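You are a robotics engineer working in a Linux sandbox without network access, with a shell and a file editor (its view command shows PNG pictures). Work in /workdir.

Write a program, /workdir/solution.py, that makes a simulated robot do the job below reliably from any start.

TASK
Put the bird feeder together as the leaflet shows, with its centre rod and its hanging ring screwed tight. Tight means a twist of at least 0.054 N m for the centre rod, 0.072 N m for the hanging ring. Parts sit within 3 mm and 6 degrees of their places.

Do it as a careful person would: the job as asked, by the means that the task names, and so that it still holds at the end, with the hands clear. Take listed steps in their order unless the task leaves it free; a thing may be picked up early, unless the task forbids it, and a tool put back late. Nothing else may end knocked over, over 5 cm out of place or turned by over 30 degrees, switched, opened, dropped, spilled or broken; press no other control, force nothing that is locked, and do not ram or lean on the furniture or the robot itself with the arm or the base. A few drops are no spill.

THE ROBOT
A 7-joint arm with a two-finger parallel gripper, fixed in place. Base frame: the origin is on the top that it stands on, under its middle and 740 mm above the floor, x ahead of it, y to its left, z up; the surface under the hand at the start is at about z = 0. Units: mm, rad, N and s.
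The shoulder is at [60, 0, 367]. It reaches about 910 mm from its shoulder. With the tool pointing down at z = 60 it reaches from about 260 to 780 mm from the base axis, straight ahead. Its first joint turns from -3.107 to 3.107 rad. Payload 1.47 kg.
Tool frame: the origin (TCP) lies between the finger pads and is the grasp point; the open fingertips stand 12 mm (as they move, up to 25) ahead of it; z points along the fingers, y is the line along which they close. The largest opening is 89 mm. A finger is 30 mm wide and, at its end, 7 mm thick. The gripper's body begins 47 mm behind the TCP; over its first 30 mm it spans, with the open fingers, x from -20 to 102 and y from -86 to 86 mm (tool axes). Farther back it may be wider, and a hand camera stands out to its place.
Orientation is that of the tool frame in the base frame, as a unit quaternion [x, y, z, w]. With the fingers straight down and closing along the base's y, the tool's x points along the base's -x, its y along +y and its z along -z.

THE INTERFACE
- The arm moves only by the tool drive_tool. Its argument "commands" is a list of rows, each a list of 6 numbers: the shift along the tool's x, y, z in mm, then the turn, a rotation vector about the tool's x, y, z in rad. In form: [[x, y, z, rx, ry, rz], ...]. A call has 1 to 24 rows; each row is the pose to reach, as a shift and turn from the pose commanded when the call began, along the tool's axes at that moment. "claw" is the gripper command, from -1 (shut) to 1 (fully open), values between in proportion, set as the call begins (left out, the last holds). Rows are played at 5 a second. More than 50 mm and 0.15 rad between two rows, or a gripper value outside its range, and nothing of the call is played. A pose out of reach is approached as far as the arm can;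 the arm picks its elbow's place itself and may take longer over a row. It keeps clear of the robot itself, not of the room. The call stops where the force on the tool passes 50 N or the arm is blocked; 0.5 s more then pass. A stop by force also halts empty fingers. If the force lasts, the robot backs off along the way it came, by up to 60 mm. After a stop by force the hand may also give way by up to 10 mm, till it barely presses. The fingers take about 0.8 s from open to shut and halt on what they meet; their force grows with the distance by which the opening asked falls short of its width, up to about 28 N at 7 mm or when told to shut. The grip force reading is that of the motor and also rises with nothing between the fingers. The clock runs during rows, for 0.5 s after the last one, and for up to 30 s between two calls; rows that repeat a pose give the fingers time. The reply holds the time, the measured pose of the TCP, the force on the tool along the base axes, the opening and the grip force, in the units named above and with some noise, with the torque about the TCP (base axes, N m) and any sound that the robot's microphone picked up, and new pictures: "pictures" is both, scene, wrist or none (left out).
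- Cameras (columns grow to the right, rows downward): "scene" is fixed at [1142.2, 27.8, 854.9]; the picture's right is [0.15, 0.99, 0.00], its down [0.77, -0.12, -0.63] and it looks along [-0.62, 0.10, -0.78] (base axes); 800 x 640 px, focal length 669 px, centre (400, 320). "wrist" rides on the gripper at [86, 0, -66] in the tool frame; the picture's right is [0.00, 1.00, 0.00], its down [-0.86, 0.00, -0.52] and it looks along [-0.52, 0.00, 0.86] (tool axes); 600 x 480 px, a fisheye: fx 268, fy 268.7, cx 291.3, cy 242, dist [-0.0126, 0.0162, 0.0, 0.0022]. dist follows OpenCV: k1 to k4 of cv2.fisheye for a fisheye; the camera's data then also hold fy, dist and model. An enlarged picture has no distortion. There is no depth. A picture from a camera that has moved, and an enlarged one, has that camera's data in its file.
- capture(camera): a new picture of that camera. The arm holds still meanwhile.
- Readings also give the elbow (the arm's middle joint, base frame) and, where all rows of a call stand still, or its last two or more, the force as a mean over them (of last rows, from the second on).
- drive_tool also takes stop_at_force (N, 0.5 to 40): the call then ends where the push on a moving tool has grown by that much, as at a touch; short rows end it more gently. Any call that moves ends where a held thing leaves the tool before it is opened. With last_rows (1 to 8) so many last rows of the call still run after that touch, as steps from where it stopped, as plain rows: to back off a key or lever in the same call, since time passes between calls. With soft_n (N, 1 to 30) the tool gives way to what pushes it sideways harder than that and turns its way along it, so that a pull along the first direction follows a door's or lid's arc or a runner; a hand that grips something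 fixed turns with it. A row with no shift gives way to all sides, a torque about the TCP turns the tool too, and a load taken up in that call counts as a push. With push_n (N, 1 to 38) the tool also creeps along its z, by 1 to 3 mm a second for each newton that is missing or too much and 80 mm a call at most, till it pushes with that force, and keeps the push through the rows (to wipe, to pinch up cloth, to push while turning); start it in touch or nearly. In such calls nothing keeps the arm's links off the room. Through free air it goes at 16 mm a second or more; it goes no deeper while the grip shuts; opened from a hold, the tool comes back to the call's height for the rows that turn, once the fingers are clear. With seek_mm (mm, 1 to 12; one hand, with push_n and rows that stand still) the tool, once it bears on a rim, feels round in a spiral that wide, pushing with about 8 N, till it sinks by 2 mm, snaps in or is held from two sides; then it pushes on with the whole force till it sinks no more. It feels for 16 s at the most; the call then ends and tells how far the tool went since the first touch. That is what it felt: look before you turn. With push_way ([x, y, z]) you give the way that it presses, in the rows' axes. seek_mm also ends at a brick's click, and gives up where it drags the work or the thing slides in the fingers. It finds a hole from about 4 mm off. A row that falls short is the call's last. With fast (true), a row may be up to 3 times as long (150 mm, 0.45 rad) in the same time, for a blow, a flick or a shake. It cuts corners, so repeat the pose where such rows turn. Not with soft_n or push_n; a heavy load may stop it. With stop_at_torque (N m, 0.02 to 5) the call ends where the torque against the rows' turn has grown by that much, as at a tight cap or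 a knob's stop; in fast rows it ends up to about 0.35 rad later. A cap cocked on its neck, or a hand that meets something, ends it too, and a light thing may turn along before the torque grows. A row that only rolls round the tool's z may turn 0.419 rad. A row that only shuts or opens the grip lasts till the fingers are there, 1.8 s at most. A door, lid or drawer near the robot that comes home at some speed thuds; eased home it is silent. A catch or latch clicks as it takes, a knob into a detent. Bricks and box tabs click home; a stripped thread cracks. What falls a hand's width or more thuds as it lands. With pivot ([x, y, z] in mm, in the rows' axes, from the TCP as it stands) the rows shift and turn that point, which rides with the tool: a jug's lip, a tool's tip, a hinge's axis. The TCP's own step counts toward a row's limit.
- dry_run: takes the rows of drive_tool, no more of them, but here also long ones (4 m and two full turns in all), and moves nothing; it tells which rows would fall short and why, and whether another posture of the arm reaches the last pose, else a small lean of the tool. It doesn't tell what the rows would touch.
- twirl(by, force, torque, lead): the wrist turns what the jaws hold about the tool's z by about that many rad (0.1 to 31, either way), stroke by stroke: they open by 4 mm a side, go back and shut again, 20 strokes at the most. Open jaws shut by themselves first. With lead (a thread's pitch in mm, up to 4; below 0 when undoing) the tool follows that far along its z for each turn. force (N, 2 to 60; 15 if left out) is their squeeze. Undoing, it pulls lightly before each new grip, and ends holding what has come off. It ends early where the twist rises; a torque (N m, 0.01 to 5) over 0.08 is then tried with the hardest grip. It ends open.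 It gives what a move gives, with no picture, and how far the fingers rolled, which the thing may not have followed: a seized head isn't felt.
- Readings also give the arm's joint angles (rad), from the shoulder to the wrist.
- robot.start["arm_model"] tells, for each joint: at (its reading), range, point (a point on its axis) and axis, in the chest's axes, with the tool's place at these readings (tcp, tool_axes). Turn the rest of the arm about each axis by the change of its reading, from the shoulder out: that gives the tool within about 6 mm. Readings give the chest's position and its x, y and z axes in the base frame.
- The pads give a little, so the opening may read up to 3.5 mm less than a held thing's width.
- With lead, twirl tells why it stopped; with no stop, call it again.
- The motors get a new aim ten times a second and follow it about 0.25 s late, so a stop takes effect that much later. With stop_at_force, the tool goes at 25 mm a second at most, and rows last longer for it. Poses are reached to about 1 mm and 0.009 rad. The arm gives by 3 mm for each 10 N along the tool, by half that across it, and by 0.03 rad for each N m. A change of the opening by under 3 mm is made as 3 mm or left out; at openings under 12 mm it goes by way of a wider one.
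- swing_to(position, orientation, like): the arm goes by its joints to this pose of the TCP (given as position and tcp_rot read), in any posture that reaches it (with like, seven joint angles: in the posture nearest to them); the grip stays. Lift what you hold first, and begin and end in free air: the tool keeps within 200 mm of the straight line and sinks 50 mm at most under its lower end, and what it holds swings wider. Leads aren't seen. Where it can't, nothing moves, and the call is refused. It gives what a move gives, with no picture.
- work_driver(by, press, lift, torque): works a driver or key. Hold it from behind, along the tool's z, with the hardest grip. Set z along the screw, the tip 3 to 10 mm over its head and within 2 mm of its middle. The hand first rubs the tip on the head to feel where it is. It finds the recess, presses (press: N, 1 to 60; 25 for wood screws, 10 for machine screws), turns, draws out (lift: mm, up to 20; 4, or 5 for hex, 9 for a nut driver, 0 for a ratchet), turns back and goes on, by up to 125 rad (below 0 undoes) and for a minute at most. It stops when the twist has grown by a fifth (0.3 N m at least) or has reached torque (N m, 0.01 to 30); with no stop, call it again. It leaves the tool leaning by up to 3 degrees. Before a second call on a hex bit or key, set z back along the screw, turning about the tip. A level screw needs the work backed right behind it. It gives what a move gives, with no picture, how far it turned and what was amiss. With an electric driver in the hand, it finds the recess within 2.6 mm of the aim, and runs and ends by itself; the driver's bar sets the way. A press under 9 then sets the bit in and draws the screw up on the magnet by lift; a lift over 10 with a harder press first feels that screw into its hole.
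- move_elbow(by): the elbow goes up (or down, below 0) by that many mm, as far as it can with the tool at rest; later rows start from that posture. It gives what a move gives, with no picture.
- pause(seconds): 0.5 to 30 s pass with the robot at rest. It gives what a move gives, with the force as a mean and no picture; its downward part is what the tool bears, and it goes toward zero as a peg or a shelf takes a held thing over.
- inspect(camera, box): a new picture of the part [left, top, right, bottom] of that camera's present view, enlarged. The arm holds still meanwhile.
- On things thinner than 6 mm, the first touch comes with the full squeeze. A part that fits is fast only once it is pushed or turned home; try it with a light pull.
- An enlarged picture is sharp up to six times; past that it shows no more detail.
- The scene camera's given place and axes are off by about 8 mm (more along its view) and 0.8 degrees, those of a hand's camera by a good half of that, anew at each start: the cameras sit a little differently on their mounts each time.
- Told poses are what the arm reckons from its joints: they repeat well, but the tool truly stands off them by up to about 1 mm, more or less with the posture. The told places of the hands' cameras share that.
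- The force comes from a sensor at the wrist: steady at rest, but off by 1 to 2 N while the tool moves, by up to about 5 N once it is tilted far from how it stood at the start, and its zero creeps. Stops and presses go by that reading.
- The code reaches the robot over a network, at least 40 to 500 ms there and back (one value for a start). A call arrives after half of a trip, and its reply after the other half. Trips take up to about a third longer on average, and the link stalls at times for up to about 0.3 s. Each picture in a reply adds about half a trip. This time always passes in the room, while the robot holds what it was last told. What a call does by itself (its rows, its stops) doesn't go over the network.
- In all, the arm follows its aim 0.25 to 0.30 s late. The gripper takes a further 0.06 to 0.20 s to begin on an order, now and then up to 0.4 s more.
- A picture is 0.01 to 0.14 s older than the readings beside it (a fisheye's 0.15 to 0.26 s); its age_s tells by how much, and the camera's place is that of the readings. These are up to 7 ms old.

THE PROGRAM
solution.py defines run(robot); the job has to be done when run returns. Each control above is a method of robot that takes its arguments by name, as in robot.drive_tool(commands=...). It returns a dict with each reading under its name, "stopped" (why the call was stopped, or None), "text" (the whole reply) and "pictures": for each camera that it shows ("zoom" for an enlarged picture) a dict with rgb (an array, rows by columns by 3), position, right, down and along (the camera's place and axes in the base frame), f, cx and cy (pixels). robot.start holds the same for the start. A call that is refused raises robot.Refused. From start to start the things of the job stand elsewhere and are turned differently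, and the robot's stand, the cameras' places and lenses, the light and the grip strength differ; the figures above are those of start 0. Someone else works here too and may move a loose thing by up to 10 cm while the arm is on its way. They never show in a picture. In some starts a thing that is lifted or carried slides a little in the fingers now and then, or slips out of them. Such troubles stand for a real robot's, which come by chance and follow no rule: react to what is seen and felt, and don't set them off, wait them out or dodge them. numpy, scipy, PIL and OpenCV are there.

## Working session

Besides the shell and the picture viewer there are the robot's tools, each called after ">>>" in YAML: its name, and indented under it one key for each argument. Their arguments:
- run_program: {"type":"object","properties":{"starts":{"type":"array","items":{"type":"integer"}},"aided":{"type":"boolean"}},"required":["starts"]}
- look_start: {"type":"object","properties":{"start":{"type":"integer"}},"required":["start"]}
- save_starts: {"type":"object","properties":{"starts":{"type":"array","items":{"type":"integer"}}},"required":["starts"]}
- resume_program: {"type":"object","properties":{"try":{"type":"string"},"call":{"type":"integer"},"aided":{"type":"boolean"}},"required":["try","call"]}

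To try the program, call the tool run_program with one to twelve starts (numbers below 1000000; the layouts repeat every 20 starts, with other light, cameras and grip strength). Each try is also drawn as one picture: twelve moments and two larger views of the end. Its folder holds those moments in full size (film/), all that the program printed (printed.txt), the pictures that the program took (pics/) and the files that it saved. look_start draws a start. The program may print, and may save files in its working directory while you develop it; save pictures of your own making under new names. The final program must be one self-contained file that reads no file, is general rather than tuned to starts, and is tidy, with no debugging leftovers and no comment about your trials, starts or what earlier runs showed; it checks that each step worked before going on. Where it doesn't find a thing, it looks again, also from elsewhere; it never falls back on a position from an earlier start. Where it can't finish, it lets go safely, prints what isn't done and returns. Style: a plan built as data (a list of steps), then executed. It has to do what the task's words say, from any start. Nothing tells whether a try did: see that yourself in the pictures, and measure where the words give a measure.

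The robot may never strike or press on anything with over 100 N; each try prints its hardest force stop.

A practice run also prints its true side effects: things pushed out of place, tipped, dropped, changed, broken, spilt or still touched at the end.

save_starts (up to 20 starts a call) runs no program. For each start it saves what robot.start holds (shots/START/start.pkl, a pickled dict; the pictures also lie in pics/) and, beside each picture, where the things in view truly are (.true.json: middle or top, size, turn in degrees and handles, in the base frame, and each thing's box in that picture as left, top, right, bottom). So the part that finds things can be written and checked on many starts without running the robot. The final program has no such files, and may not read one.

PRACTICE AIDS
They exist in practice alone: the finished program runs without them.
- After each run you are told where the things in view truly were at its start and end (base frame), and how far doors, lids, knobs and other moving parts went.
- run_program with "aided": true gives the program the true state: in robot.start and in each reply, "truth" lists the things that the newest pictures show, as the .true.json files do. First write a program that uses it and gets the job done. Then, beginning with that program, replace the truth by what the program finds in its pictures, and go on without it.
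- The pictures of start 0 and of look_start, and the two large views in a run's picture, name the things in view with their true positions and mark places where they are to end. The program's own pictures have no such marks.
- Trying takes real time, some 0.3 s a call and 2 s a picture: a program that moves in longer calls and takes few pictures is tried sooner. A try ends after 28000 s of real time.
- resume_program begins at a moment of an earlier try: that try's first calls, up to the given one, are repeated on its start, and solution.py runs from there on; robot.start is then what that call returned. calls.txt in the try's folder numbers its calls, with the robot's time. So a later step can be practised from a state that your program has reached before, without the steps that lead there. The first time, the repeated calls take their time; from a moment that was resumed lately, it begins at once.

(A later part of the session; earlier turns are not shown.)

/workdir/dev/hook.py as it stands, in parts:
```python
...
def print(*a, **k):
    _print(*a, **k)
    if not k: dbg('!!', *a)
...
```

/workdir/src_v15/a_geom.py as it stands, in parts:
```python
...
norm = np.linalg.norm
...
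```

>>> run_program:
  starts: [1032,1036,1037,1038,1039,1043,1045,1046,1048,1050,1053,1054]
  aided: false

```text
start 1032: the program ran to its end; ended at 1296 s after 593 calls; force stops 0; side effects: none; picture: runs/043_start1032/film.png
truly, at the start (base frame, mm): feeder base middle [588.0, 38.0, 13.0], turned 137.0 degrees; seed cone middle [786.0, -38.0, 21.0], turned 129.0 degrees; grooved post middle [502.0, 255.0, 54.0], turned 135.0 degrees; clear pane middle [231.0, 221.0, 44.0], turned 135.0 degrees; perch middle [329.0, 124.0, 25.0], turned 135.0 degrees; grooved post middle [468.0, 289.0, 54.0], turned 135.0 degrees; clear pane middle [264.0, 255.0, 44.0], turned 135.0 degrees; perch middle [362.0, 157.0, 25.0], turned 135.0 degrees; grooved post middle [434.0, 323.0, 54.0], turned 135.0 degrees; clear pane middle [298.0, 288.0, 44.0], turned 135.0 degrees; perch middle [395.0, 190.0, 25.0], turned 135.0 degrees; grooved post middle [400.0, 356.0, 54.0], turned 135.0 degrees; clear pane middle [331.0, 321.0, 44.0], turned 135.0 degrees; perch middle [428.0, 224.0, 25.0], turned 135.0 degrees; top frame middle [865.0, -143.0, 16.0], turned 129.0 degrees; copper roof middle [689.0, -156.0, 24.0], turned 129.0 degrees
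truly, at the end (base frame, mm): feeder base middle [590.0, 38.0, 13.0], turned 135.0 degrees; grooved post middle [590.0, 94.0, 58.0], turned 135.0 degrees; clear pane middle [618.0, 65.0, 66.0], turned -45.0 degrees; perch middle [649.0, 97.0, 29.0], turned 135.0 degrees; perch middle [532.0, -21.0, 29.0], turned -45.0 degrees; grooved post middle [533.0, 37.0, 58.0], turned 135.0 degrees; grooved post middle [646.0, 38.0, 58.0], turned 136.0 degrees; clear pane middle [562.0, 66.0, 66.0], turned 45.0 degrees; perch middle [531.0, 96.0, 29.0], turned -135.0 degrees; top frame middle [591.0, 37.0, 112.0], turned 45.0 degrees; copper roof middle [590.0, 37.0, 136.0], turned 145.0 degrees; rain washer middle [590.0, 37.0, 159.0], turned -164.0 degrees; hanging ring middle [590.0, 38.0, 185.0], turned 178.0 degrees; pane tray middle [362.0, 254.0, 15.0], turned 135.0 degrees; feeder leaflet middle [361.0, -160.0, 133.0], turned 137.0 degrees
roof: the fingers closed on nothing
the feeder is complete

start 1036: the program ran to its end; ended at 1241 s after 607 calls; force stops 0; side effects: none; picture: runs/043_start1036/film.png
truly, at the start (base frame, mm): feeder base middle [505.0, 18.0, 13.0], turned 151.0 degrees; seed cone middle [730.0, -27.0, 21.0], turned 135.0 degrees; grooved post middle [431.0, 255.0, 54.0], turned 135.0 degrees; clear pane middle [160.0, 221.0, 44.0], turned 135.0 degrees; perch middle [258.0, 124.0, 25.0], turned 135.0 degrees; grooved post middle [397.0, 289.0, 54.0], turned 135.0 degrees; clear pane middle [194.0, 255.0, 44.0], turned 135.0 degrees; perch middle [194.0, 112.0, 21.0], turned -33.0 degrees; grooved post middle [363.0, 323.0, 54.0], turned 135.0 degrees; clear pane middle [227.0, 288.0, 44.0], turned 135.0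 degrees; perch middle [325.0, 190.0, 25.0], turned 135.0 degrees; grooved post middle [329.0, 356.0, 54.0], turned 135.0 degrees; clear pane middle [260.0, 321.0, 44.0], turned 135.0 degrees; perch middle [358.0, 224.0, 25.0], turned 135.0 degrees; top frame middle [821.0, -123.0, 16.0], turned 135.0 degrees; copper roof middle [646.0, -155.0, 24.0], turned 135.0 degrees
truly, at the end (base frame, mm): feeder base middle [506.0, 17.0, 13.0], turned 151.0 degrees; grooved post middle [560.0, 32.0, 58.0], turned 61.0 degrees; perch middle [578.0, -24.0, 29.0], turned 61.0 degrees; grooved post middle [451.0, 2.0, 58.0], turned 62.0 degrees; clear pane middle [471.0, 36.0, 66.0], turned 61.0 degrees; perch middle [433.0, 57.0, 29.0], turned 61.0 degrees; grooved post middle [490.0, 71.0, 58.0], turned 61.0 degrees; clear pane middle [526.0, 51.0, 66.0], turned -29.0 degrees; perch middle [546.0, 89.0, 29.0], turned 151.0 degrees; top frame middle [506.0, 17.0, 112.0], turned 61.0 degrees; copper roof middle [506.0, 17.0, 136.0], turned 159.0 degrees; rain washer middle [506.0, 18.0, 159.0], turned -98.0 degrees; hanging ring middle [506.0, 17.0, 185.0], turned 103.0 degrees; feeder leaflet middle [327.0, -186.0, 133.0], turned 140.0 degrees; pane tray middle [291.0, 253.0, 15.0], turned 135.0 degrees
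washer: the part is not where it was seen
the feeder is complete

start 1037: the program ran to its end; ended at 1112 s after 580 calls; force stops 0; side effects: none; picture: runs/043_start1037/film.png
truly, at the start (base frame, mm): feeder base middle [515.0, 15.0, 13.0], turned -44.0 degrees; seed cone middle [716.0, -44.0, 21.0], turned 135.0 degrees; grooved post middle [435.0, 257.0, 54.0], turned 135.0 degrees; clear pane middle [165.0, 222.0, 44.0], turned 135.0 degrees; perch middle [263.0, 125.0, 25.0], turned 135.0 degrees; grooved post middle [401.0, 291.0, 54.0], turned 135.0 degrees; clear pane middle [198.0, 255.0, 44.0], turned 135.0 degrees; perch middle [296.0, 159.0, 25.0], turned 135.0 degrees; grooved post middle [367.0, 325.0, 54.0], turned 135.0 degrees; clear pane middle [231.0, 289.0, 44.0], turned 135.0 degrees; perch middle [329.0, 192.0, 25.0], turned 135.0 degrees; grooved post middle [333.0, 358.0, 54.0], turned 135.0 degrees; clear pane middle [264.0, 322.0, 44.0], turned 135.0 degrees; perch middle [415.0, 328.0, 25.0], turned 134.0 degrees; top frame middle [805.0, -141.0, 16.0], turned 135.0 degrees; copper roof middle [631.0, -171.0, 24.0], turned 135.0 degrees
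truly, at the end (base frame, mm): feeder base middle [515.0, 15.0, 13.0], turned -44.0 degrees; grooved post middle [515.0, 72.0, 58.0], turned 136.0 degrees; clear pane middle [543.0, 43.0, 66.0], turned 136.0 degrees; perch middle [573.0, 75.0, 29.0], turned 136.0 degrees; grooved post middle [516.0, -42.0, 58.0], turned 46.0 degrees; perch middle [457.0, -45.0, 29.0], turned -44.0 degrees; clear pane middle [544.0, -13.0, 66.0], turned 45.0 degrees; perch middle [574.0, -43.0, 29.0], turned 46.0 degrees; grooved post middle [572.0, 16.0, 58.0], turned 136.0 degrees; clear pane middle [486.0, 43.0, 66.0], turned 46.0 degrees; perch middle [456.0, 73.0, 29.0], turned -134.0 degrees; top frame middle [515.0, 14.0, 112.0], turned -134.0 degrees; copper roof middle [516.0, 15.0, 136.0], turned 147.0 degrees; rain washer middle [515.0, 15.0, 159.0], turned -177.0 degrees; hanging ring middle [515.0, 15.0, 185.0], turned 172.0 degrees; pane tray middle [295.0, 255.0, 15.0], turned 135.0 degrees
perch 1: the part is not where it was seen
the feeder is complete

start 1038: the program ran to its end; ended at 1536 s after 657 calls; force stops 0; side effects: none; picture: runs/043_start1038/film.png
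truly, at the start (base frame, mm): feeder base middle [581.0, 27.0, 13.0], turned 124.0 degrees; seed cone middle [786.0, -44.0, 21.0], turned 135.0 degrees; grooved post middle [502.0, 255.0, 54.0], turned 135.0 degrees; clear pane middle [231.0, 221.0, 44.0], turned 135.0 degrees; perch middle [329.0, 124.0, 25.0], turned 135.0 degrees; grooved post middle [468.0, 289.0, 54.0], turned 135.0 degrees; clear pane middle [264.0, 255.0, 44.0], turned 135.0 degrees; perch middle [230.0, 152.0, 21.0], turned -56.0 degrees; grooved post middle [434.0, 323.0, 54.0], turned 135.0 degrees; clear pane middle [298.0, 288.0, 44.0], turned 135.0 degrees; perch middle [395.0, 190.0, 25.0], turned 135.0 degrees; grooved post middle [400.0, 356.0, 54.0], turned 135.0 degrees; clear pane middle [331.0, 321.0, 44.0], turned 135.0 degrees; perch middle [428.0, 224.0, 25.0], turned 135.0 degrees; top frame middle [876.0, -141.0, 16.0], turned 135.0 degrees; copper roof middle [701.0, -171.0, 24.0], turned 135.0 degrees
truly, at the end (base frame, mm): feeder base middle [584.0, 27.0, 13.0], turned 121.0 degrees; seed cone middle [583.0, 28.0, 25.0], turned 71.0 degrees; grooved post middle [597.0, 82.0, 58.0], turned 121.0 degrees; clear pane middle [618.0, 48.0, 66.0], turned -59.0 degrees; perch middle [655.0, 70.0, 29.0], turned 121.0 degrees; perch middle [513.0, -16.0, 29.0], turned 121.0 degrees; grooved post middle [529.0, 41.0, 58.0], turned 121.0 degrees; grooved post middle [639.0, 13.0, 58.0], turned 121.0 degrees; clear pane middle [563.0, 61.0, 66.0], turned 31.0 degrees; perch middle [541.0, 98.0, 29.0], turned -149.0 degrees; top frame middle [584.0, 27.0, 112.0], turned -149.0 degrees; copper roof middle [584.0, 27.0, 136.0], turned 158.0 degrees; rain washer middle [584.0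, 27.0, 159.0], turned 103.0 degrees; hanging ring middle [584.0, 27.0, 185.0], turned 155.0 degrees; pane tray middle [362.0, 253.0, 15.0], turned 135.0 degrees; feeder leaflet middle [423.0, -204.0, 133.0], turned 130.0 degrees
frame: the part slipped out of the fingers
roof: the fingers closed on nothing
ring: the part slipped out of the fingers
ring: the arm stopped on its way: the held thing left the tool; the commanded pose is now the measured one
the feeder is complete

start 1039: the program ran to its end; ended at 1355 s after 624 calls; force stops 0; side effects: none; picture: runs/043_start1039/film.png
truly, at the start (base frame, mm): feeder base middle [583.0, 9.0, 13.0], turned -138.0 degrees; seed cone middle [786.0, -44.0, 21.0], turned 135.0 degrees; grooved post middle [502.0, 255.0, 54.0], turned 135.0 degrees; clear pane middle [231.0, 221.0, 44.0], turned 135.0 degrees; perch middle [329.0, 124.0, 25.0], turned 135.0 degrees; grooved post middle [468.0, 289.0, 54.0], turned 135.0 degrees; clear pane middle [264.0, 255.0, 44.0], turned 135.0 degrees; perch middle [362.0, 157.0, 25.0], turned 135.0 degrees; grooved post middle [434.0, 323.0, 54.0], turned 135.0 degrees; clear pane middle [298.0, 288.0, 44.0], turned 135.0 degrees; perch middle [395.0, 190.0, 25.0], turned 135.0 degrees; grooved post middle [400.0, 356.0, 54.0], turned 135.0 degrees; clear pane middle [331.0, 321.0, 44.0], turned 135.0 degrees; perch middle [428.0, 224.0, 25.0], turned 135.0 degrees; top frame middle [876.0, -141.0, 16.0], turned 135.0 degrees; copper roof middle [701.0, -171.0, 24.0], turned 135.0 degrees
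truly, at the end (base frame, mm): feeder base middle [586.0, 7.0, 13.0], turned -140.0 degrees; grooved post middle [591.0, 63.0, 58.0], turned 130.0 degrees; clear pane middle [611.0, -24.0, 66.0], turned 40.0 degrees; perch middle [649.0, 61.0, 29.0], turned 130.0 degrees; grooved post middle [581.0, -49.0, 58.0], turned 40.0 degrees; perch middle [522.0, -46.0, 29.0], turned -51.0 degrees; clear pane middle [616.0, 32.0, 66.0], turned -50.0 degrees; perch middle [639.0, -56.0, 29.0], turned 40.0 degrees; grooved post middle [642.0, 2.0, 58.0], turned 130.0 degrees; clear pane middle [560.0, 38.0, 66.0], turned 40.0 degrees; perch middle [533.0, 71.0, 29.0], turned -140.0 degrees; top frame middle [586.0, 7.0, 112.0], turned -141.0 degrees; copper roof middle [586.0, 7.0, 136.0], turned 144.0 degrees; rain washer middle [586.0, 7.0, 159.0], turned -175.0 degrees; hanging ring middle [586.0, 7.0, 185.0], turned 174.0 degrees; feeder leaflet middle [389.0, -153.0, 133.0], turned 134.0 degrees
cone: the part slipped out of the fingers
cone: the arm stopped on its way: None
the feeder is complete

start 1043: the program ran to its end; ended at 1169 s after 598 calls; force stops 0; side effects: none; picture: runs/043_start1043/film.png
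truly, at the start (base frame, mm): feeder base middle [571.0, 108.0, 13.0], turned 132.0 degrees; seed cone middle [801.0, 42.0, 21.0], turned 128.0 degrees; grooved post middle [502.0, 325.0, 54.0], turned 135.0 degrees; clear pane middle [231.0, 292.0, 44.0], turned 135.0 degrees; perch middle [329.0, 195.0, 25.0], turned 135.0 degrees; grooved post middle [468.0, 359.0, 54.0], turned 135.0 degrees; clear pane middle [264.0, 325.0, 44.0], turned 135.0 degrees; perch middle [362.0, 228.0, 25.0], turned 135.0 degrees; grooved post middle [434.0, 393.0, 54.0], turned 135.0 degrees; clear pane middle [298.0, 359.0, 44.0], turned 135.0 degrees; perch middle [395.0, 261.0, 25.0], turned 135.0 degrees; grooved post middle [400.0, 427.0, 54.0], turned 135.0 degrees; clear pane middle [331.0, 392.0, 44.0], turned 135.0 degrees; perch middle [428.0, 294.0, 25.0], turned 135.0 degrees; top frame middle [878.0, -65.0, 16.0], turned 128.0 degrees; copper roof middle [701.0, -74.0, 24.0], turned 128.0 degrees
truly, at the end (base frame, mm): feeder base middle [575.0, 108.0, 13.0], turned 129.0 degrees; grooved post middle [580.0, 165.0, 58.0], turned 129.0 degrees; clear pane middle [606.0, 134.0, 66.0], turned -51.0 degrees; perch middle [639.0, 161.0, 29.0], turned 130.0 degrees; grooved post middle [569.0, 52.0, 58.0], turned 128.0 degrees; perch middle [511.0, 56.0, 29.0], turned -50.0 degrees; grooved post middle [518.0, 114.0, 58.0], turned 129.0 degrees; clear pane middle [600.0, 78.0, 66.0], turned 40.0 degrees; perch middle [627.0, 44.0, 29.0], turned 39.0 degrees; grooved post middle [631.0, 103.0, 58.0], turned 129.0 degrees; clear pane middle [550.0, 140.0, 66.0], turned 39.0 degrees; perch middle [522.0, 173.0, 29.0], turned -141.0 degrees; top frame middle [575.0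, 109.0, 112.0], turned -142.0 degrees; copper roof middle [575.0, 108.0, 136.0], turned 139.0 degrees; rain washer middle [575.0, 108.0, 159.0], turned 149.0 degrees; hanging ring middle [575.0, 109.0, 185.0], turned 154.0 degrees
cone: the part is not where it was seen
the feeder is complete

start 1045: the program ran to its end; ended at 1300 s after 639 calls; force stops 0; side effects: none; picture: runs/043_start1045/film.png
truly, at the start (base frame, mm): feeder base middle [426.0, 63.0, 13.0], turned 38.0 degrees; seed cone middle [382.0, -157.0, 21.0], turned 46.0 degrees; grooved post middle [679.0, 134.0, 54.0], turned 45.0 degrees; clear pane middle [646.0, 405.0, 44.0], turned 45.0 degrees; perch middle [569.0, 434.0, 5.0], turned -124.0 degrees; grooved post middle [713.0, 168.0, 54.0], turned 45.0 degrees; clear pane middle [679.0, 372.0, 44.0], turned 45.0 degrees; perch middle [581.0, 274.0, 25.0], turned 45.0 degrees; grooved post middle [747.0, 202.0, 54.0], turned 45.0 degrees; clear pane middle [712.0, 339.0, 44.0], turned 45.0 degrees; perch middle [614.0, 241.0, 25.0], turned 45.0 degrees; grooved post middle [781.0, 236.0, 54.0], turned 45.0 degrees; clear pane middle [745.0, 305.0, 44.0], turned 45.0 degrees; perch middle [648.0, 208.0, 25.0], turned 45.0 degrees; top frame middle [287.0, -249.0, 16.0], turned 46.0 degrees; copper roof middle [254.0, -75.0, 24.0], turned 46.0 degrees
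truly, at the end (base frame, mm): feeder base middle [426.0, 62.0, 13.0], turned 38.0 degrees; grooved post middle [433.0, 118.0, 58.0], turned 38.0 degrees; perch middle [492.0, 113.0, 29.0], turned 128.0 degrees; grooved post middle [419.0, 6.0, 58.0], turned 38.0 degrees; clear pane middle [395.0, 38.0, 66.0], turned 127.0 degrees; perch middle [360.0, 12.0, 29.0], turned -52.0 degrees; grooved post middle [370.0, 70.0, 58.0], turned 38.0 degrees; clear pane middle [450.0, 31.0, 66.0], turned 38.0 degrees; perch middle [477.0, -3.0, 29.0], turned 38.0 degrees; grooved post middle [482.0, 55.0, 58.0], turned 127.0 degrees; clear pane middle [402.0, 94.0, 66.0], turned 38.0 degrees; perch middle [375.0, 128.0, 29.0], turned 37.0 degrees; top frame middle [426.0, 63.0, 112.0], turned 128.0 degrees; copper roof middle [426.0, 62.0, 136.0], turned 76.0 degrees; rain washer middle [426.0, 62.0, 159.0], turned 106.0 degrees; hanging ring middle [426.0, 63.0, 185.0], turned -14.0 degrees
the feeder is complete

start 1046: the program ran to its end; ended at 1238 s after 568 calls; force stops 0; side effects: none; picture: runs/043_start1046/film.png
truly, at the start (base frame, mm): feeder base middle [594.0, 37.0, 13.0], turned 132.0 degrees; seed cone middle [786.0, -44.0, 21.0], turned 135.0 degrees; grooved post middle [488.0, 245.0, 54.0], turned 131.0 degrees; clear pane middle [215.0, 233.0, 44.0], turned 131.0 degrees; perch middle [305.0, 128.0, 25.0], turned 131.0 degrees; grooved post middle [457.0, 281.0, 54.0], turned 131.0 degrees; clear pane middle [251.0, 263.0, 44.0], turned 131.0 degrees; perch middle [341.0, 158.0, 25.0], turned 131.0 degrees; grooved post middle [425.0, 318.0, 54.0], turned 131.0 degrees; clear pane middle [287.0, 294.0, 44.0], turned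 131.0 degrees; perch middle [376.0, 189.0, 25.0], turned 131.0 degrees; grooved post middle [394.0, 354.0, 54.0], turned 131.0 degrees; clear pane middle [322.0, 324.0, 44.0], turned 131.0 degrees; perch middle [412.0, 219.0, 25.0], turned 131.0 degrees; top frame middle [876.0, -141.0, 16.0], turned 135.0 degrees; copper roof middle [701.0, -171.0, 24.0], turned 135.0 degrees
truly, at the end (base frame, mm): feeder base middle [594.0, 38.0, 13.0], turned 131.0 degrees; seed cone middle [595.0, 38.0, 25.0], turned -58.0 degrees; grooved post middle [598.0, 95.0, 58.0], turned 131.0 degrees; clear pane middle [625.0, 65.0, 66.0], turned -49.0 degrees; perch middle [657.0, 93.0, 29.0], turned 131.0 degrees; perch middle [532.0, -17.0, 29.0], turned -49.0 degrees; grooved post middle [538.0, 42.0, 58.0], turned 131.0 degrees; perch middle [649.0, -25.0, 29.0], turned 41.0 degrees; grooved post middle [651.0, 34.0, 58.0], turned 131.0 degrees; clear pane middle [568.0, 68.0, 66.0], turned 41.0 degrees; perch middle [540.0, 101.0, 29.0], turned -139.0 degrees; top frame middle [594.0, 38.0, 112.0], turned -139.0 degrees; copper roof middle [594.0, 38.0, 136.0], turned 157.0 degrees; rain washer middle [594.0, 38.0, 159.0], turned 121.0 degrees; hanging ring middle [594.0, 38.0, 185.0], turned 166.0 degrees; feeder leaflet middle [373.0, -163.0, 133.0], turned 135.0 degrees
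the feeder is complete

start 1048: the program ran to its end; ended at 1339 s after 674 calls; force stops 0; side effects: none; picture: runs/043_start1048/film.png
truly, at the start (base frame, mm): feeder base middle [553.0, 12.0, 13.0], turned 134.0 degrees; seed cone middle [787.0, -32.0, 21.0], turned 137.0 degrees; grooved post middle [502.0, 255.0, 54.0], turned 135.0 degrees; clear pane middle [231.0, 221.0, 44.0], turned 135.0 degrees; perch middle [329.0, 124.0, 25.0], turned 135.0 degrees; grooved post middle [468.0, 289.0, 54.0], turned 135.0 degrees; clear pane middle [264.0, 255.0, 44.0], turned 135.0 degrees; perch middle [362.0, 157.0, 25.0], turned 135.0 degrees; grooved post middle [434.0, 323.0, 54.0], turned 135.0 degrees; clear pane middle [298.0, 288.0, 44.0], turned 135.0 degrees; perch middle [224.0, 104.0, 5.0], turned 131.0 degrees; grooved post middle [400.0, 356.0, 54.0], turned 135.0 degrees; clear pane middle [331.0, 321.0, 44.0], turned 135.0 degrees; perch middle [428.0, 224.0, 25.0], turned 135.0 degrees; top frame middle [881.0, -125.0, 16.0], turned 137.0 degrees; copper roof middle [708.0, -162.0, 24.0], turned 137.0 degrees
truly, at the end (base frame, mm): feeder base middle [553.0, 12.0, 13.0], turned 134.0 degrees; grooved post middle [554.0, 69.0, 58.0], turned 134.0 degrees; perch middle [613.0, 70.0, 29.0], turned 134.0 degrees; grooved post middle [552.0, -45.0, 58.0], turned 44.0 degrees; clear pane middle [582.0, 40.0, 66.0], turned -46.0 degrees; perch middle [493.0, -46.0, 29.0], turned -46.0 degrees; clear pane middle [581.0, -17.0, 66.0], turned 44.0 degrees; perch middle [610.0, -48.0, 29.0], turned -136.0 degrees; grooved post middle [610.0, 11.0, 58.0], turned 135.0 degrees; clear pane middle [526.0, 41.0, 66.0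], turned 44.0 degrees; perch middle [496.0, 72.0, 29.0], turned -136.0 degrees; top frame middle [553.0, 12.0, 112.0], turned -136.0 degrees; copper roof middle [553.0, 12.0, 136.0], turned 155.0 degrees; rain washer middle [553.0, 12.0, 159.0], turned -169.0 degrees; hanging ring middle [553.0, 12.0, 185.0], turned 170.0 degrees; pane tray middle [362.0, 253.0, 15.0], turned 135.0 degrees
perch 2: the part is not where it was seen
the feeder is complete

start 1050: the program ran to its end; ended at 1460 s after 701 calls; force stops 0; side effects: none; picture: runs/043_start1050/film.png
truly, at the start (base frame, mm): feeder base middle [558.0, 88.0, 13.0], turned 130.0 degrees; seed cone middle [800.0, 39.0, 21.0], turned 134.0 degrees; grooved post middle [500.0, 326.0, 54.0], turned 134.0 degrees; clear pane middle [228.0, 298.0, 44.0], turned 134.0 degrees; perch middle [324.0, 198.0, 25.0], turned 134.0 degrees; grooved post middle [466.0, 361.0, 54.0], turned 134.0 degrees; clear pane middle [262.0, 330.0, 44.0], turned 134.0 degrees; perch middle [358.0, 231.0, 25.0], turned 134.0 degrees; grooved post middle [433.0, 395.0, 54.0], turned 134.0 degrees; clear pane middle [296.0, 363.0, 44.0], turned 134.0 degrees; perch middle [392.0, 264.0, 25.0], turned 134.0 degrees; grooved post middle [400.0, 430.0, 54.0], turned 134.0 degrees; clear pane middle [330.0, 396.0, 44.0], turned 134.0 degrees; perch middle [449.0, 435.0, 25.0], turned -40.0 degrees; top frame middle [888.0, -59.0, 16.0], turned 134.0 degrees; copper roof middle [713.0, -87.0, 24.0], turned 134.0 degrees
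truly, at the end (base frame, mm): feeder base middle [560.0, 85.0, 13.0], turned 126.0 degrees; grooved post middle [569.0, 141.0, 58.0], turned 126.0 degrees; clear pane middle [593.0, 108.0, 66.0], turned -54.0 degrees; perch middle [627.0, 133.0, 29.0], turned 126.0 degrees; grooved post middle [551.0, 29.0, 58.0], turned 126.0 degrees; perch middle [493.0, 35.0, 29.0], turned -53.0 degrees; grooved post middle [504.0, 93.0, 58.0], turned 126.0 degrees; clear pane middle [583.0, 52.0, 66.0], turned 36.0 degrees; perch middle [609.0, 17.0, 29.0], turned 36.0 degrees; grooved post middle [616.0, 76.0, 58.0], turned 126.0 degrees; clear pane middle [536.0, 117.0, 66.0], turned 36.0 degrees; perch middle [511.0, 152.0, 29.0], turned 36.0 degrees; top frame middle [561.0, 84.0, 112.0], turned -144.0 degrees; copper roof middle [560.0, 84.0, 136.0], turned 145.0 degrees; rain washer middle [560.0, 85.0, 159.0], turned 156.0 degrees; hanging ring middle [560.0, 85.0, 185.0], turned 162.0 degrees
washer: the lift was stopped: stopped in row 5: the held thing left the tool; the commanded pose is now the measured one
washer: the part slipped out of the fingers
washer: the arm stopped on its way: the held thing left the tool; the commanded pose is now the measured one
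washer: the part slipped out of the fingers
washer: the lift was stopped: stopped in row 5: the held thing left the tool; the commanded pose is now the measured one
washer: none of the ways that were tried led there
washer: there is no clear way for the arm
washer: there is no clear way for the arm
washer: the part is not where it was seen
the feeder is complete

start 1053: the program ran to its end; ended at 1577 s after 736 calls; force stops 0; side effects: none; picture: runs/043_start1053/film.png
truly, at the start (base frame, mm): feeder base middle [412.0, 70.0, 13.0], turned 43.0 degrees; seed cone middle [383.0, -154.0, 21.0], turned 48.0 degrees; grooved post middle [682.0, 133.0, 54.0], turned 48.0 degrees; clear pane middle [636.0, 401.0, 44.0], turned 48.0 degrees; perch middle [543.0, 299.0, 25.0], turned 48.0 degrees; grooved post middle [715.0, 168.0, 54.0], turned 48.0 degrees; clear pane middle [671.0, 370.0, 44.0], turned 48.0 degrees; perch middle [578.0, 268.0, 25.0], turned 48.0 degrees; grooved post middle [747.0, 203.0, 54.0], turned 48.0 degrees; clear pane middle [706.0, 338.0, 44.0], turned 48.0 degrees; perch middle [613.0, 236.0, 25.0], turned 48.0 degrees; grooved post middle [779.0, 239.0, 54.0], turned 48.0 degrees; clear pane middle [741.0, 307.0, 44.0], turned 48.0 degrees; perch middle [527.0, 321.0, 25.0], turned 47.0 degrees; top frame middle [290.0, -248.0, 16.0], turned 48.0 degrees; copper roof middle [252.0, -75.0, 24.0], turned 48.0 degrees
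truly, at the end (base frame, mm): feeder base middle [414.0, 69.0, 13.0], turned 41.0 degrees; grooved post middle [418.0, 125.0, 58.0], turned 41.0 degrees; perch middle [476.0, 123.0, 29.0], turned -48.0 degrees; grooved post middle [410.0, 12.0, 58.0], turned 41.0 degrees; clear pane middle [384.0, 43.0, 66.0], turned 131.0 degrees; perch middle [360.0, 131.0, 29.0], turned 41.0 degrees; grooved post middle [358.0, 72.0, 58.0], turned 41.0 degrees; clear pane middle [440.0, 39.0, 66.0], turned 41.0 degrees; perch middle [468.0, 6.0, 29.0], turned 41.0 degrees; grooved post middle [470.0, 65.0, 58.0], turned 131.0 degrees; clear pane middle [388.0, 99.0, 66.0], turned 41.0 degrees; perch middle [352.0, 14.0, 29.0], turned -49.0 degrees; top frame middle [414.0, 69.0, 112.0], turned 132.0 degrees; copper roof middle [414.0, 68.0, 136.0], turned 79.0 degrees; rain washer middle [414.0, 69.0, 159.0], turned 112.0 degrees; hanging ring middle [414.0, 69.0, 185.0], turned -101.0 degrees
perch 1: no grip is in reach
perch 1: no grip is in reach
perch 2: no grip is in reach
perch 3: no grip is in reach
perch 3: no grip is in reach
perch 3: the part does not show in its place
perch 3: the part is not where it was seen
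the feeder is complete

start 1054: the program ran to its end; ended at 1153 s after 588 calls; force stops 0; side effects: none; picture: runs/043_start1054/film.png
truly, at the start (base frame, mm): feeder base middle [546.0, 98.0, 13.0], turned 135.0 degrees; seed cone middle [802.0, 43.0, 21.0], turned 127.0 degrees; grooved post middle [502.0, 325.0, 54.0], turned 135.0 degrees; clear pane middle [231.0, 292.0, 44.0], turned 135.0 degrees; perch middle [311.0, 280.0, 25.0], turned -137.0 degrees; grooved post middle [468.0, 359.0, 54.0], turned 135.0 degrees; clear pane middle [264.0, 325.0, 44.0], turned 135.0 degrees; perch middle [276.0, 182.0, 21.0], turned 126.0 degrees; grooved post middle [434.0, 393.0, 54.0], turned 135.0 degrees; clear pane middle [298.0, 359.0, 44.0], turned 135.0 degrees; perch middle [484.0, 400.0, 25.0], turned 137.0 degrees; grooved post middle [400.0, 427.0, 54.0], turned 135.0 degrees; clear pane middle [331.0, 392.0, 44.0], turned 135.0 degrees; perch middle [429.0, 294.0, 25.0], turned 135.0 degrees; top frame middle [877.0, -66.0, 16.0], turned 127.0 degrees; copper roof middle [700.0, -72.0, 24.0], turned 127.0 degrees
truly, at the end (base frame, mm): feeder base middle [547.0, 97.0, 13.0], turned 133.0 degrees; seed cone middle [547.0, 97.0, 25.0], turned -23.0 degrees; grooved post middle [549.0, 154.0, 58.0], turned 133.0 degrees; clear pane middle [577.0, 124.0, 66.0], turned -47.0 degrees; perch middle [487.0, 41.0, 29.0], turned 133.0 degrees; perch middle [608.0, 154.0, 29.0], turned 133.0 degrees; grooved post middle [491.0, 99.0, 58.0], turned 133.0 degrees; grooved post middle [604.0, 95.0, 58.0], turned 133.0 degrees; clear pane middle [520.0, 126.0, 66.0], turned 43.0 degrees; perch middle [490.0, 158.0, 29.0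], turned -137.0 degrees; top frame middle [547.0, 98.0, 112.0], turned 43.0 degrees; copper roof middle [547.0, 97.0, 136.0], turned 152.0 degrees; rain washer middle [548.0, 97.0, 159.0], turned 141.0 degrees; hanging ring middle [547.0, 97.0, 185.0], turned 161.0 degrees; pane tray middle [362.0, 324.0, 15.0], turned 135.0 degrees; feeder leaflet middle [404.0, -134.0, 133.0], turned 134.0 degrees
perch 2: the part is not where it was seen
the feeder is complete
```

```bash
cd /workdir; ls runs/043_start1038 runs/043_start1038/film; head -5 runs/043_start1038/calls.txt | cut -c1-300; tail -30 runs/043_start1038/calls.txt | cut -c1-260; ls runs/043_start1038/pics | tail -8; cmp solution.py solution_v15.py && echo same
```

```text
runs/043_start1038:
calls.txt
film
film.png
pics
printed.txt
solution.py

runs/043_start1038/film:
00_0s.png
01_33s.png
02_102s.png
03_176s.png
04_251s.png
05_355s.png
06_490s.png
07_686s.png
08_902s.png
09_1122s.png
10_1317s.png
11_1536s.png
1 2.2 s drive_tool
2 2.6 s capture
3 10.7 s swing_to
4 12.0 s drive_tool
5 12.4 s inspect
628 1476.2 s drive_tool
629 1478.3 s drive_tool
630 1481.6 s drive_tool
631 1483.5 s drive_tool
632 1487.3 s drive_tool
633 1489.5 s drive_tool
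634 1492.8 s drive_tool
635 1494.7 s drive_tool
636 1497.0 s drive_tool
637 1498.9 s drive_tool
638 1500.7 s drive_tool
639 1502.4 s drive_tool
640 1504.1 s drive_tool
641 1505.8 s drive_tool
642 1507.5 s drive_tool
643 1509.2 s drive_tool
644 1511.0 s drive_tool
645 1512.8 s drive_tool
646 1514.7 s drive_tool
647 1515.0 s inspect
648 1515.6 s inspect
649 1522.6 s swing_to
650 1524.5 s drive_tool
651 1524.9 s inspect
652 1528.6 s swing_to
653 1529.9 s drive_tool
654 1530.3 s inspect
655 1533.5 s swing_to
656 1534.8 s drive_tool
657 1535.1 s inspect
705_zoom.json
705_zoom.png
708_zoom.json
708_zoom.png
711_zoom.json
711_zoom.png
714_zoom.json
714_zoom.png
same
```

View /workdir/runs/043_start1038/film.png

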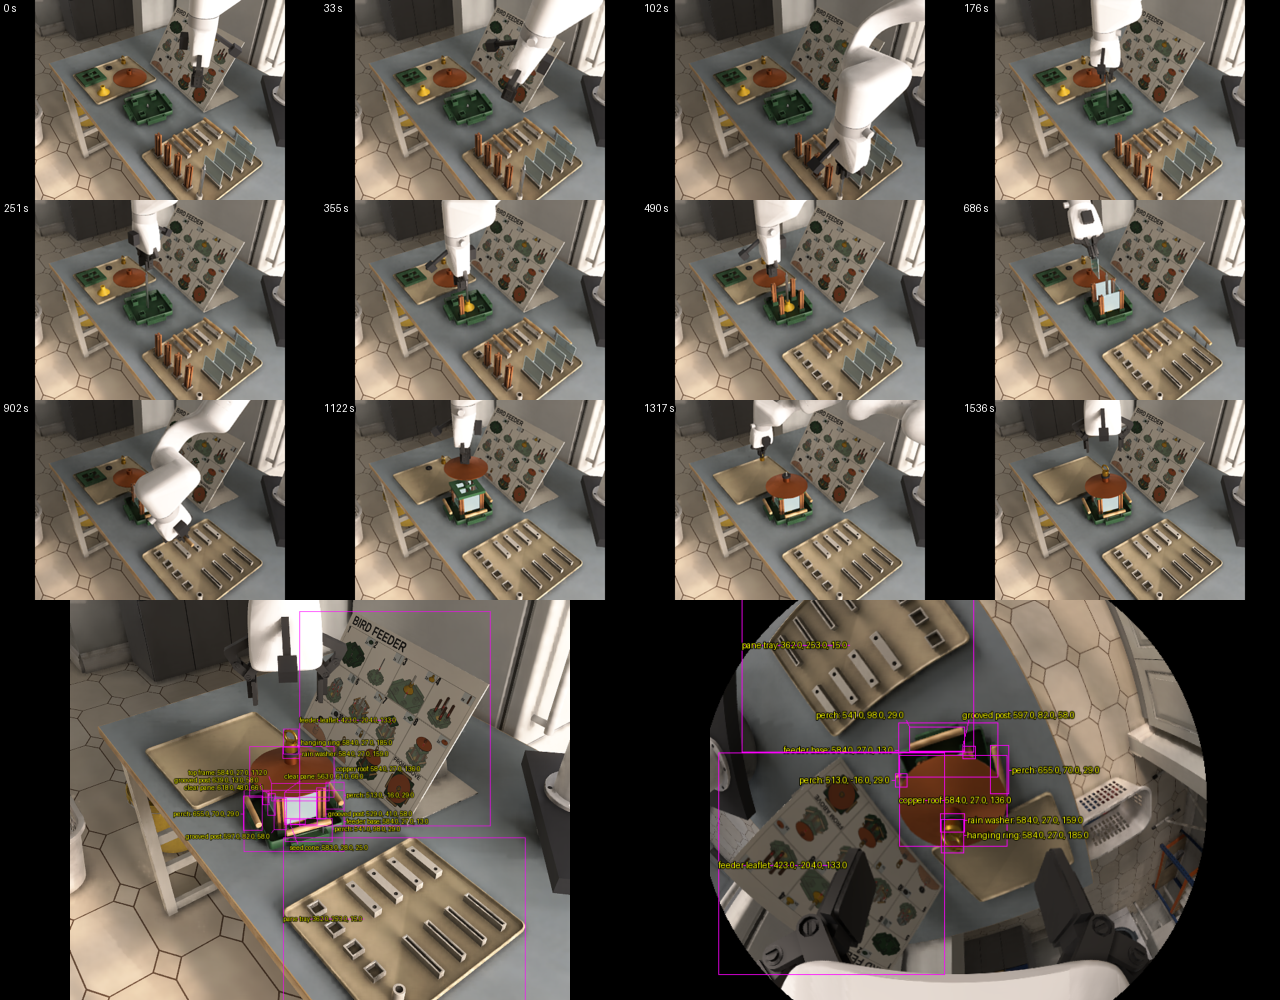

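View /workdir/runs/043_start1050/film.png

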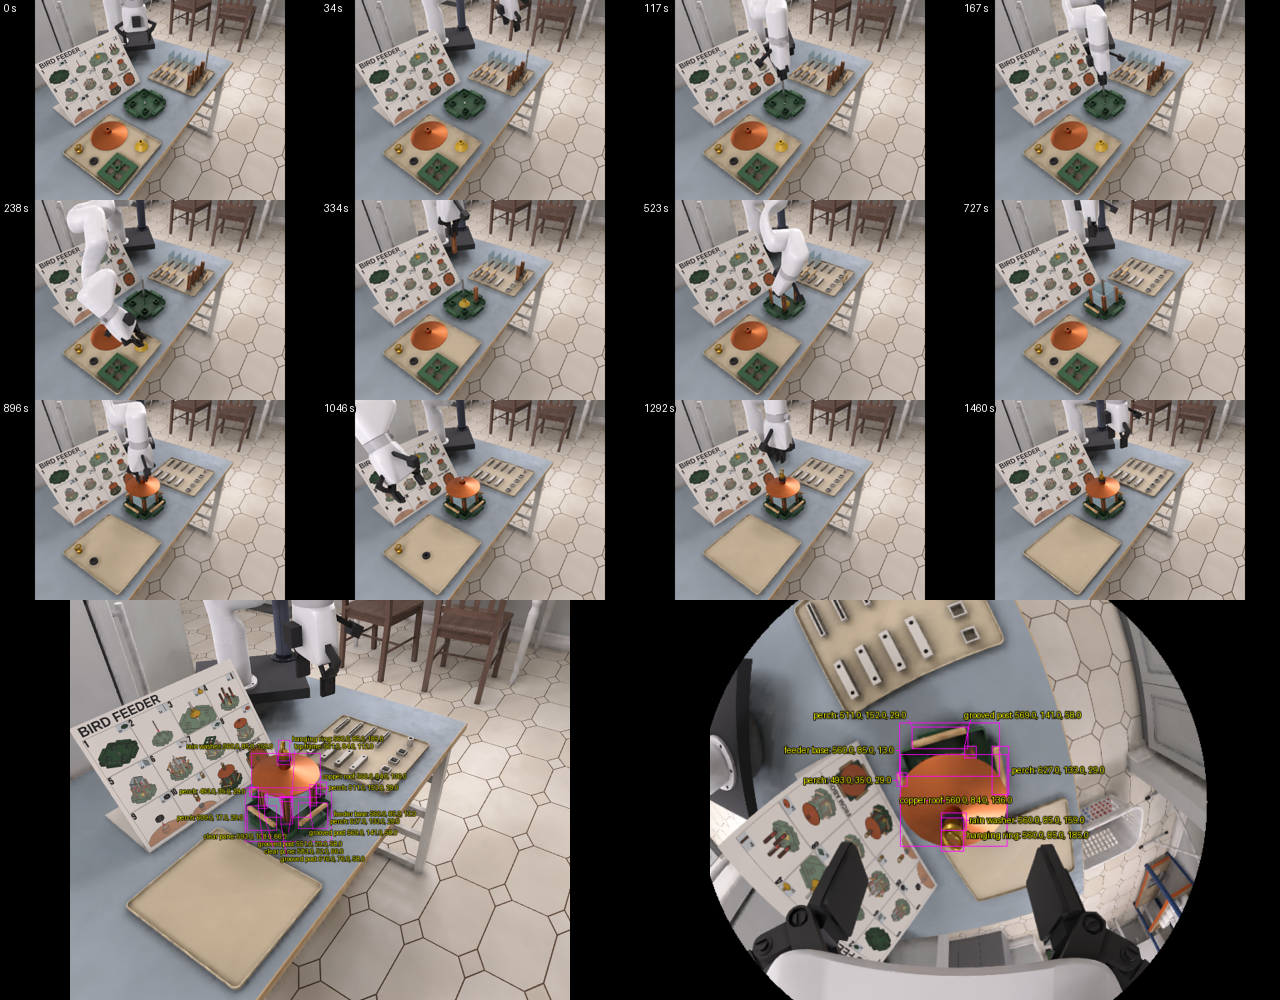

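```bash
cd /workdir; cat > /tmp/end043.txt <<'E'
1032 base 588 38 137|590 38 135|post 590 94 58 135;pane 618 65 66 -45;perch 649 97 29 135;perch 532 -21 29 -45;post 533 37 58 135;post 646 38 58 136;pane 562 66 66 45;perch 531 96 29 -135;frame 591 37 112 45;roof 590 37 136 0;washer 590 37 159 0;ring 590 38 185 0
1036 base|506 17 151|post 560 32 58 61;perch 578 -24 29 61;post 451 2 58 62;pane 471 36 66 61;perch 433 57 29 61;post 490 71 58 61;pane 526 51 66 -29;perch 546 89 29 151;frame 506 17 112 61;roof 506 17 136 0;washer 506 18 159 0;ring 506 17 185 0
1037 base|515 15 -44|post 515 72 58 136;pane 543 43 66 136;perch 573 75 29 136;post 516 -42 58 46;perch 457 -45 29 -44;pane 544 -13 66 45;perch 574 -43 29 46;post 572 16 58 136;pane 486 43 66 46;perch 456 73 29 -134;frame 515 14 112 -134;roof 516 15 136 0;washer 515 15 159 0;ring 515 15 185 0
1038 base|584 27 121|cone 583 28 25 0;post 597 82 58 121;pane 618 48 66 -59;perch 655 70 29 121;perch 513 -16 29 121;post 529 41 58 121;post 639 13 58 121;pane 563 61 66 31;perch 541 98 29 -149;frame 584 27 112 -149;roof 584 27 136 0;washer 584 27 159 0;ring 584 27 185 0
1039 base|586 7 -140|post 591 63 58 130;pane 611 -24 66 40;perch 649 61 29 130;post 581 -49 58 40;perch 522 -46 29 -51;pane 616 32 66 -50;perch 639 -56 29 40;post 642 2 58 130;pane 560 38 66 40;perch 533 71 29 -140;frame 586 7 112 -141;roof 586 7 136 0;washer 586 7 159 0;ring 586 7 185 0
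1043 base|575 108 129|post 580 165 58 129;pane 606 134 66 -51;perch 639 161 29 130;post 569 52 58 128;perch 511 56 29 -50;post 518 114 58 129;pane 600 78 66 40;perch 627 44 29 39;post 631 103 58 129;pane 550 140 66 39;perch 522 173 29 -141;frame 575 109 112 -142;roof 575 108 136 0;washer 575 108 159 0;ring 575 109 185 0
1045 base|426 62 38|post 433 118 58 38;perch 492 113 29 128;post 419 6 58 38;pane 395 38 66 127;perch 360 12 29 -52;post 370 70 58 38;pane 450 31 66 38;perch 477 -3 29 38;post 482 55 58 127;pane 402 94 66 38;perch 375 128 29 37;frame 426 63 112 128;roof 426 62 136 0;washer 426 62 159 0;ring 426 63 185 0
1046 base|594 38 131|cone 595 38 25 0;post 598 95 58 131;pane 625 65 66 -49;perch 657 93 29 131;perch 532 -17 29 -49;post 538 42 58 131;perch 649 -25 29 41;post 651 34 58 131;pane 568 68 66 41;perch 540 101 29 -139;frame 594 38 112 -139;roof 594 38 136 0;washer 594 38 159 0;ring 594 38 185 0
1048 base|553 12 134|post 554 69 58 134;perch 613 70 29 134;post 552 -45 58 44;pane 582 40 66 -46;perch 493 -46 29 -46;pane 581 -17 66 44;perch 610 -48 29 -136;post 610 11 58 135;pane 526 41 66 44;perch 496 72 29 -136;frame 553 12 112 -136;roof 553 12 136 0;washer 553 12 159 0;ring 553 12 185 0
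1050 base|560 85 126|post 569 141 58 126;pane 593 108 66 -54;perch 627 133 29 126;post 551 29 58 126;perch 493 35 29 -53;post 504 93 58 126;pane 583 52 66 36;perch 609 17 29 36;post 616 76 58 126;pane 536 117 66 36;perch 511 152 29 36;frame 561 84 112 -144;roof 560 84 136 0;washer 560 85 159 0;ring 560 85 185 0
1053 base|414 69 41|post 418 125 58 41;perch 476 123 29 -48;post 410 12 58 41;pane 384 43 66 131;perch 360 131 29 41;post 358 72 58 41;pane 440 39 66 41;perch 468 6 29 41;post 470 65 58 131;pane 388 99 66 41;perch 352 14 29 -49;frame 414 69 112 132;roof 414 68 136 0;washer 414 69 159 0;ring 414 69 185 0
1054 base|547 97 133|cone 547 97 25 0;post 549 154 58 133;pane 577 124 66 -47;perch 487 41 29 133;perch 608 154 29 133;post 491 99 58 133;post 604 95 58 133;pane 520 126 66 43;perch 490 158 29 -137;frame 547 98 112 43;roof 547 97 136 0;washer 548 97 159 0;ring 547 97 185 0
E
python3 - <<'E'
import numpy as np
seat=dict(post=(40,40,58),pane=(0,40,66),perch=(0,83,29),frame=(0,0,112),roof=(0,0,136),washer=(0,0,159),ring=(0,0,185),cone=(0,0,25))
R=lambda a:np.array([[np.cos(a),-np.sin(a),0],[np.sin(a),np.cos(a),0],[0,0,1]])
for l in open('/tmp/end043.txt'):
    h,b,ps=l.strip().split('|'); x,y,a=map(float,b.split()); d=[];t=[]
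    for p in ps.split(';'):
        k,*v=p.split(); v=np.array(v,float); q=R(-np.radians(a))@(v[:3]-(x,y,0))
        d.append(min(np.linalg.norm(q-R(j*np.pi/2)@seat[k]) for j in range(4)))
        if k in('post','pane','perch','frame'): t.append(abs((v[3]-a+45)%90-45))
    print(h.split()[0],len(d),'parts listed; worst %.1f mm, %.0f deg'%(max(d),max(t)))
E
cat dev/m.py; python3 - <<'E'
import glob,cv2,numpy as np,os
rows=[]
for d in sorted(glob.glob('/workdir/runs/043_*')):
    P=sorted(glob.glob(d+'/pics/*_zoom.png'))[-3:]
    ims=[cv2.resize(cv2.imread(p),(250,250),interpolation=cv2.INTER_AREA) for p in P]
    cv2.putText(ims[0],d[-4:],(4,18),0,.6,(0,255,255),2); rows.append(np.hstack(ims))
cv2.imwrite('/workdir/pics/end043.png',np.vstack([np.hstack(rows[i:i+2]) for i in range(0,12,2)]))
E
```

```text
1032 12 parts listed; worst 1.4 mm, 1 deg
1036 12 parts listed; worst 1.2 mm, 1 deg
1037 14 parts listed; worst 1.1 mm, 1 deg
1038 13 parts listed; worst 1.4 mm, 0 deg
1039 14 parts listed; worst 1.0 mm, 1 deg
1043 15 parts listed; worst 1.2 mm, 1 deg
1045 15 parts listed; worst 1.3 mm, 1 deg
1046 14 parts listed; worst 1.1 mm, 0 deg
1048 14 parts listed; worst 0.8 mm, 1 deg
1050 15 parts listed; worst 1.4 mm, 1 deg
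1053 15 parts listed; worst 1.0 mm, 1 deg
1054 13 parts listed; worst 1.0 mm, 0 deg
import sys,glob,cv2,numpy as np
run=sys.argv[1]; ims=[]; w=int(sys.argv[3]) if len(sys.argv)>3 else 5; s=1600//w
for i in eval('['+sys.argv[2]+']'):
    f=glob.glob('/workdir/runs/%s/pics/%03d_*.png'%(run,i))
    if not f: continue
    im=cv2.imread(f[0]); k=s/max(im.shape[:2]); im=cv2.resize(im,None,fx=k,fy=k,interpolation=cv2.INTER_AREA)
    im=(255*(im/255.)**.75).astype(np.uint8); o=np.zeros((s,s,3),np.uint8); o[:im.shape[0],:im.shape[1]]=im[:s,:s]
    cv2.putText(o,str(i),(4,18),0,.6,(0,255,255),2); ims.append(o)
while len(ims)%w: ims.append(ims[0]*0)
cv2.imwrite('/workdir/pics/m.png',np.vstack([np.hstack(ims[i:i+w]) for i in range(0,len(ims),w)]))
```

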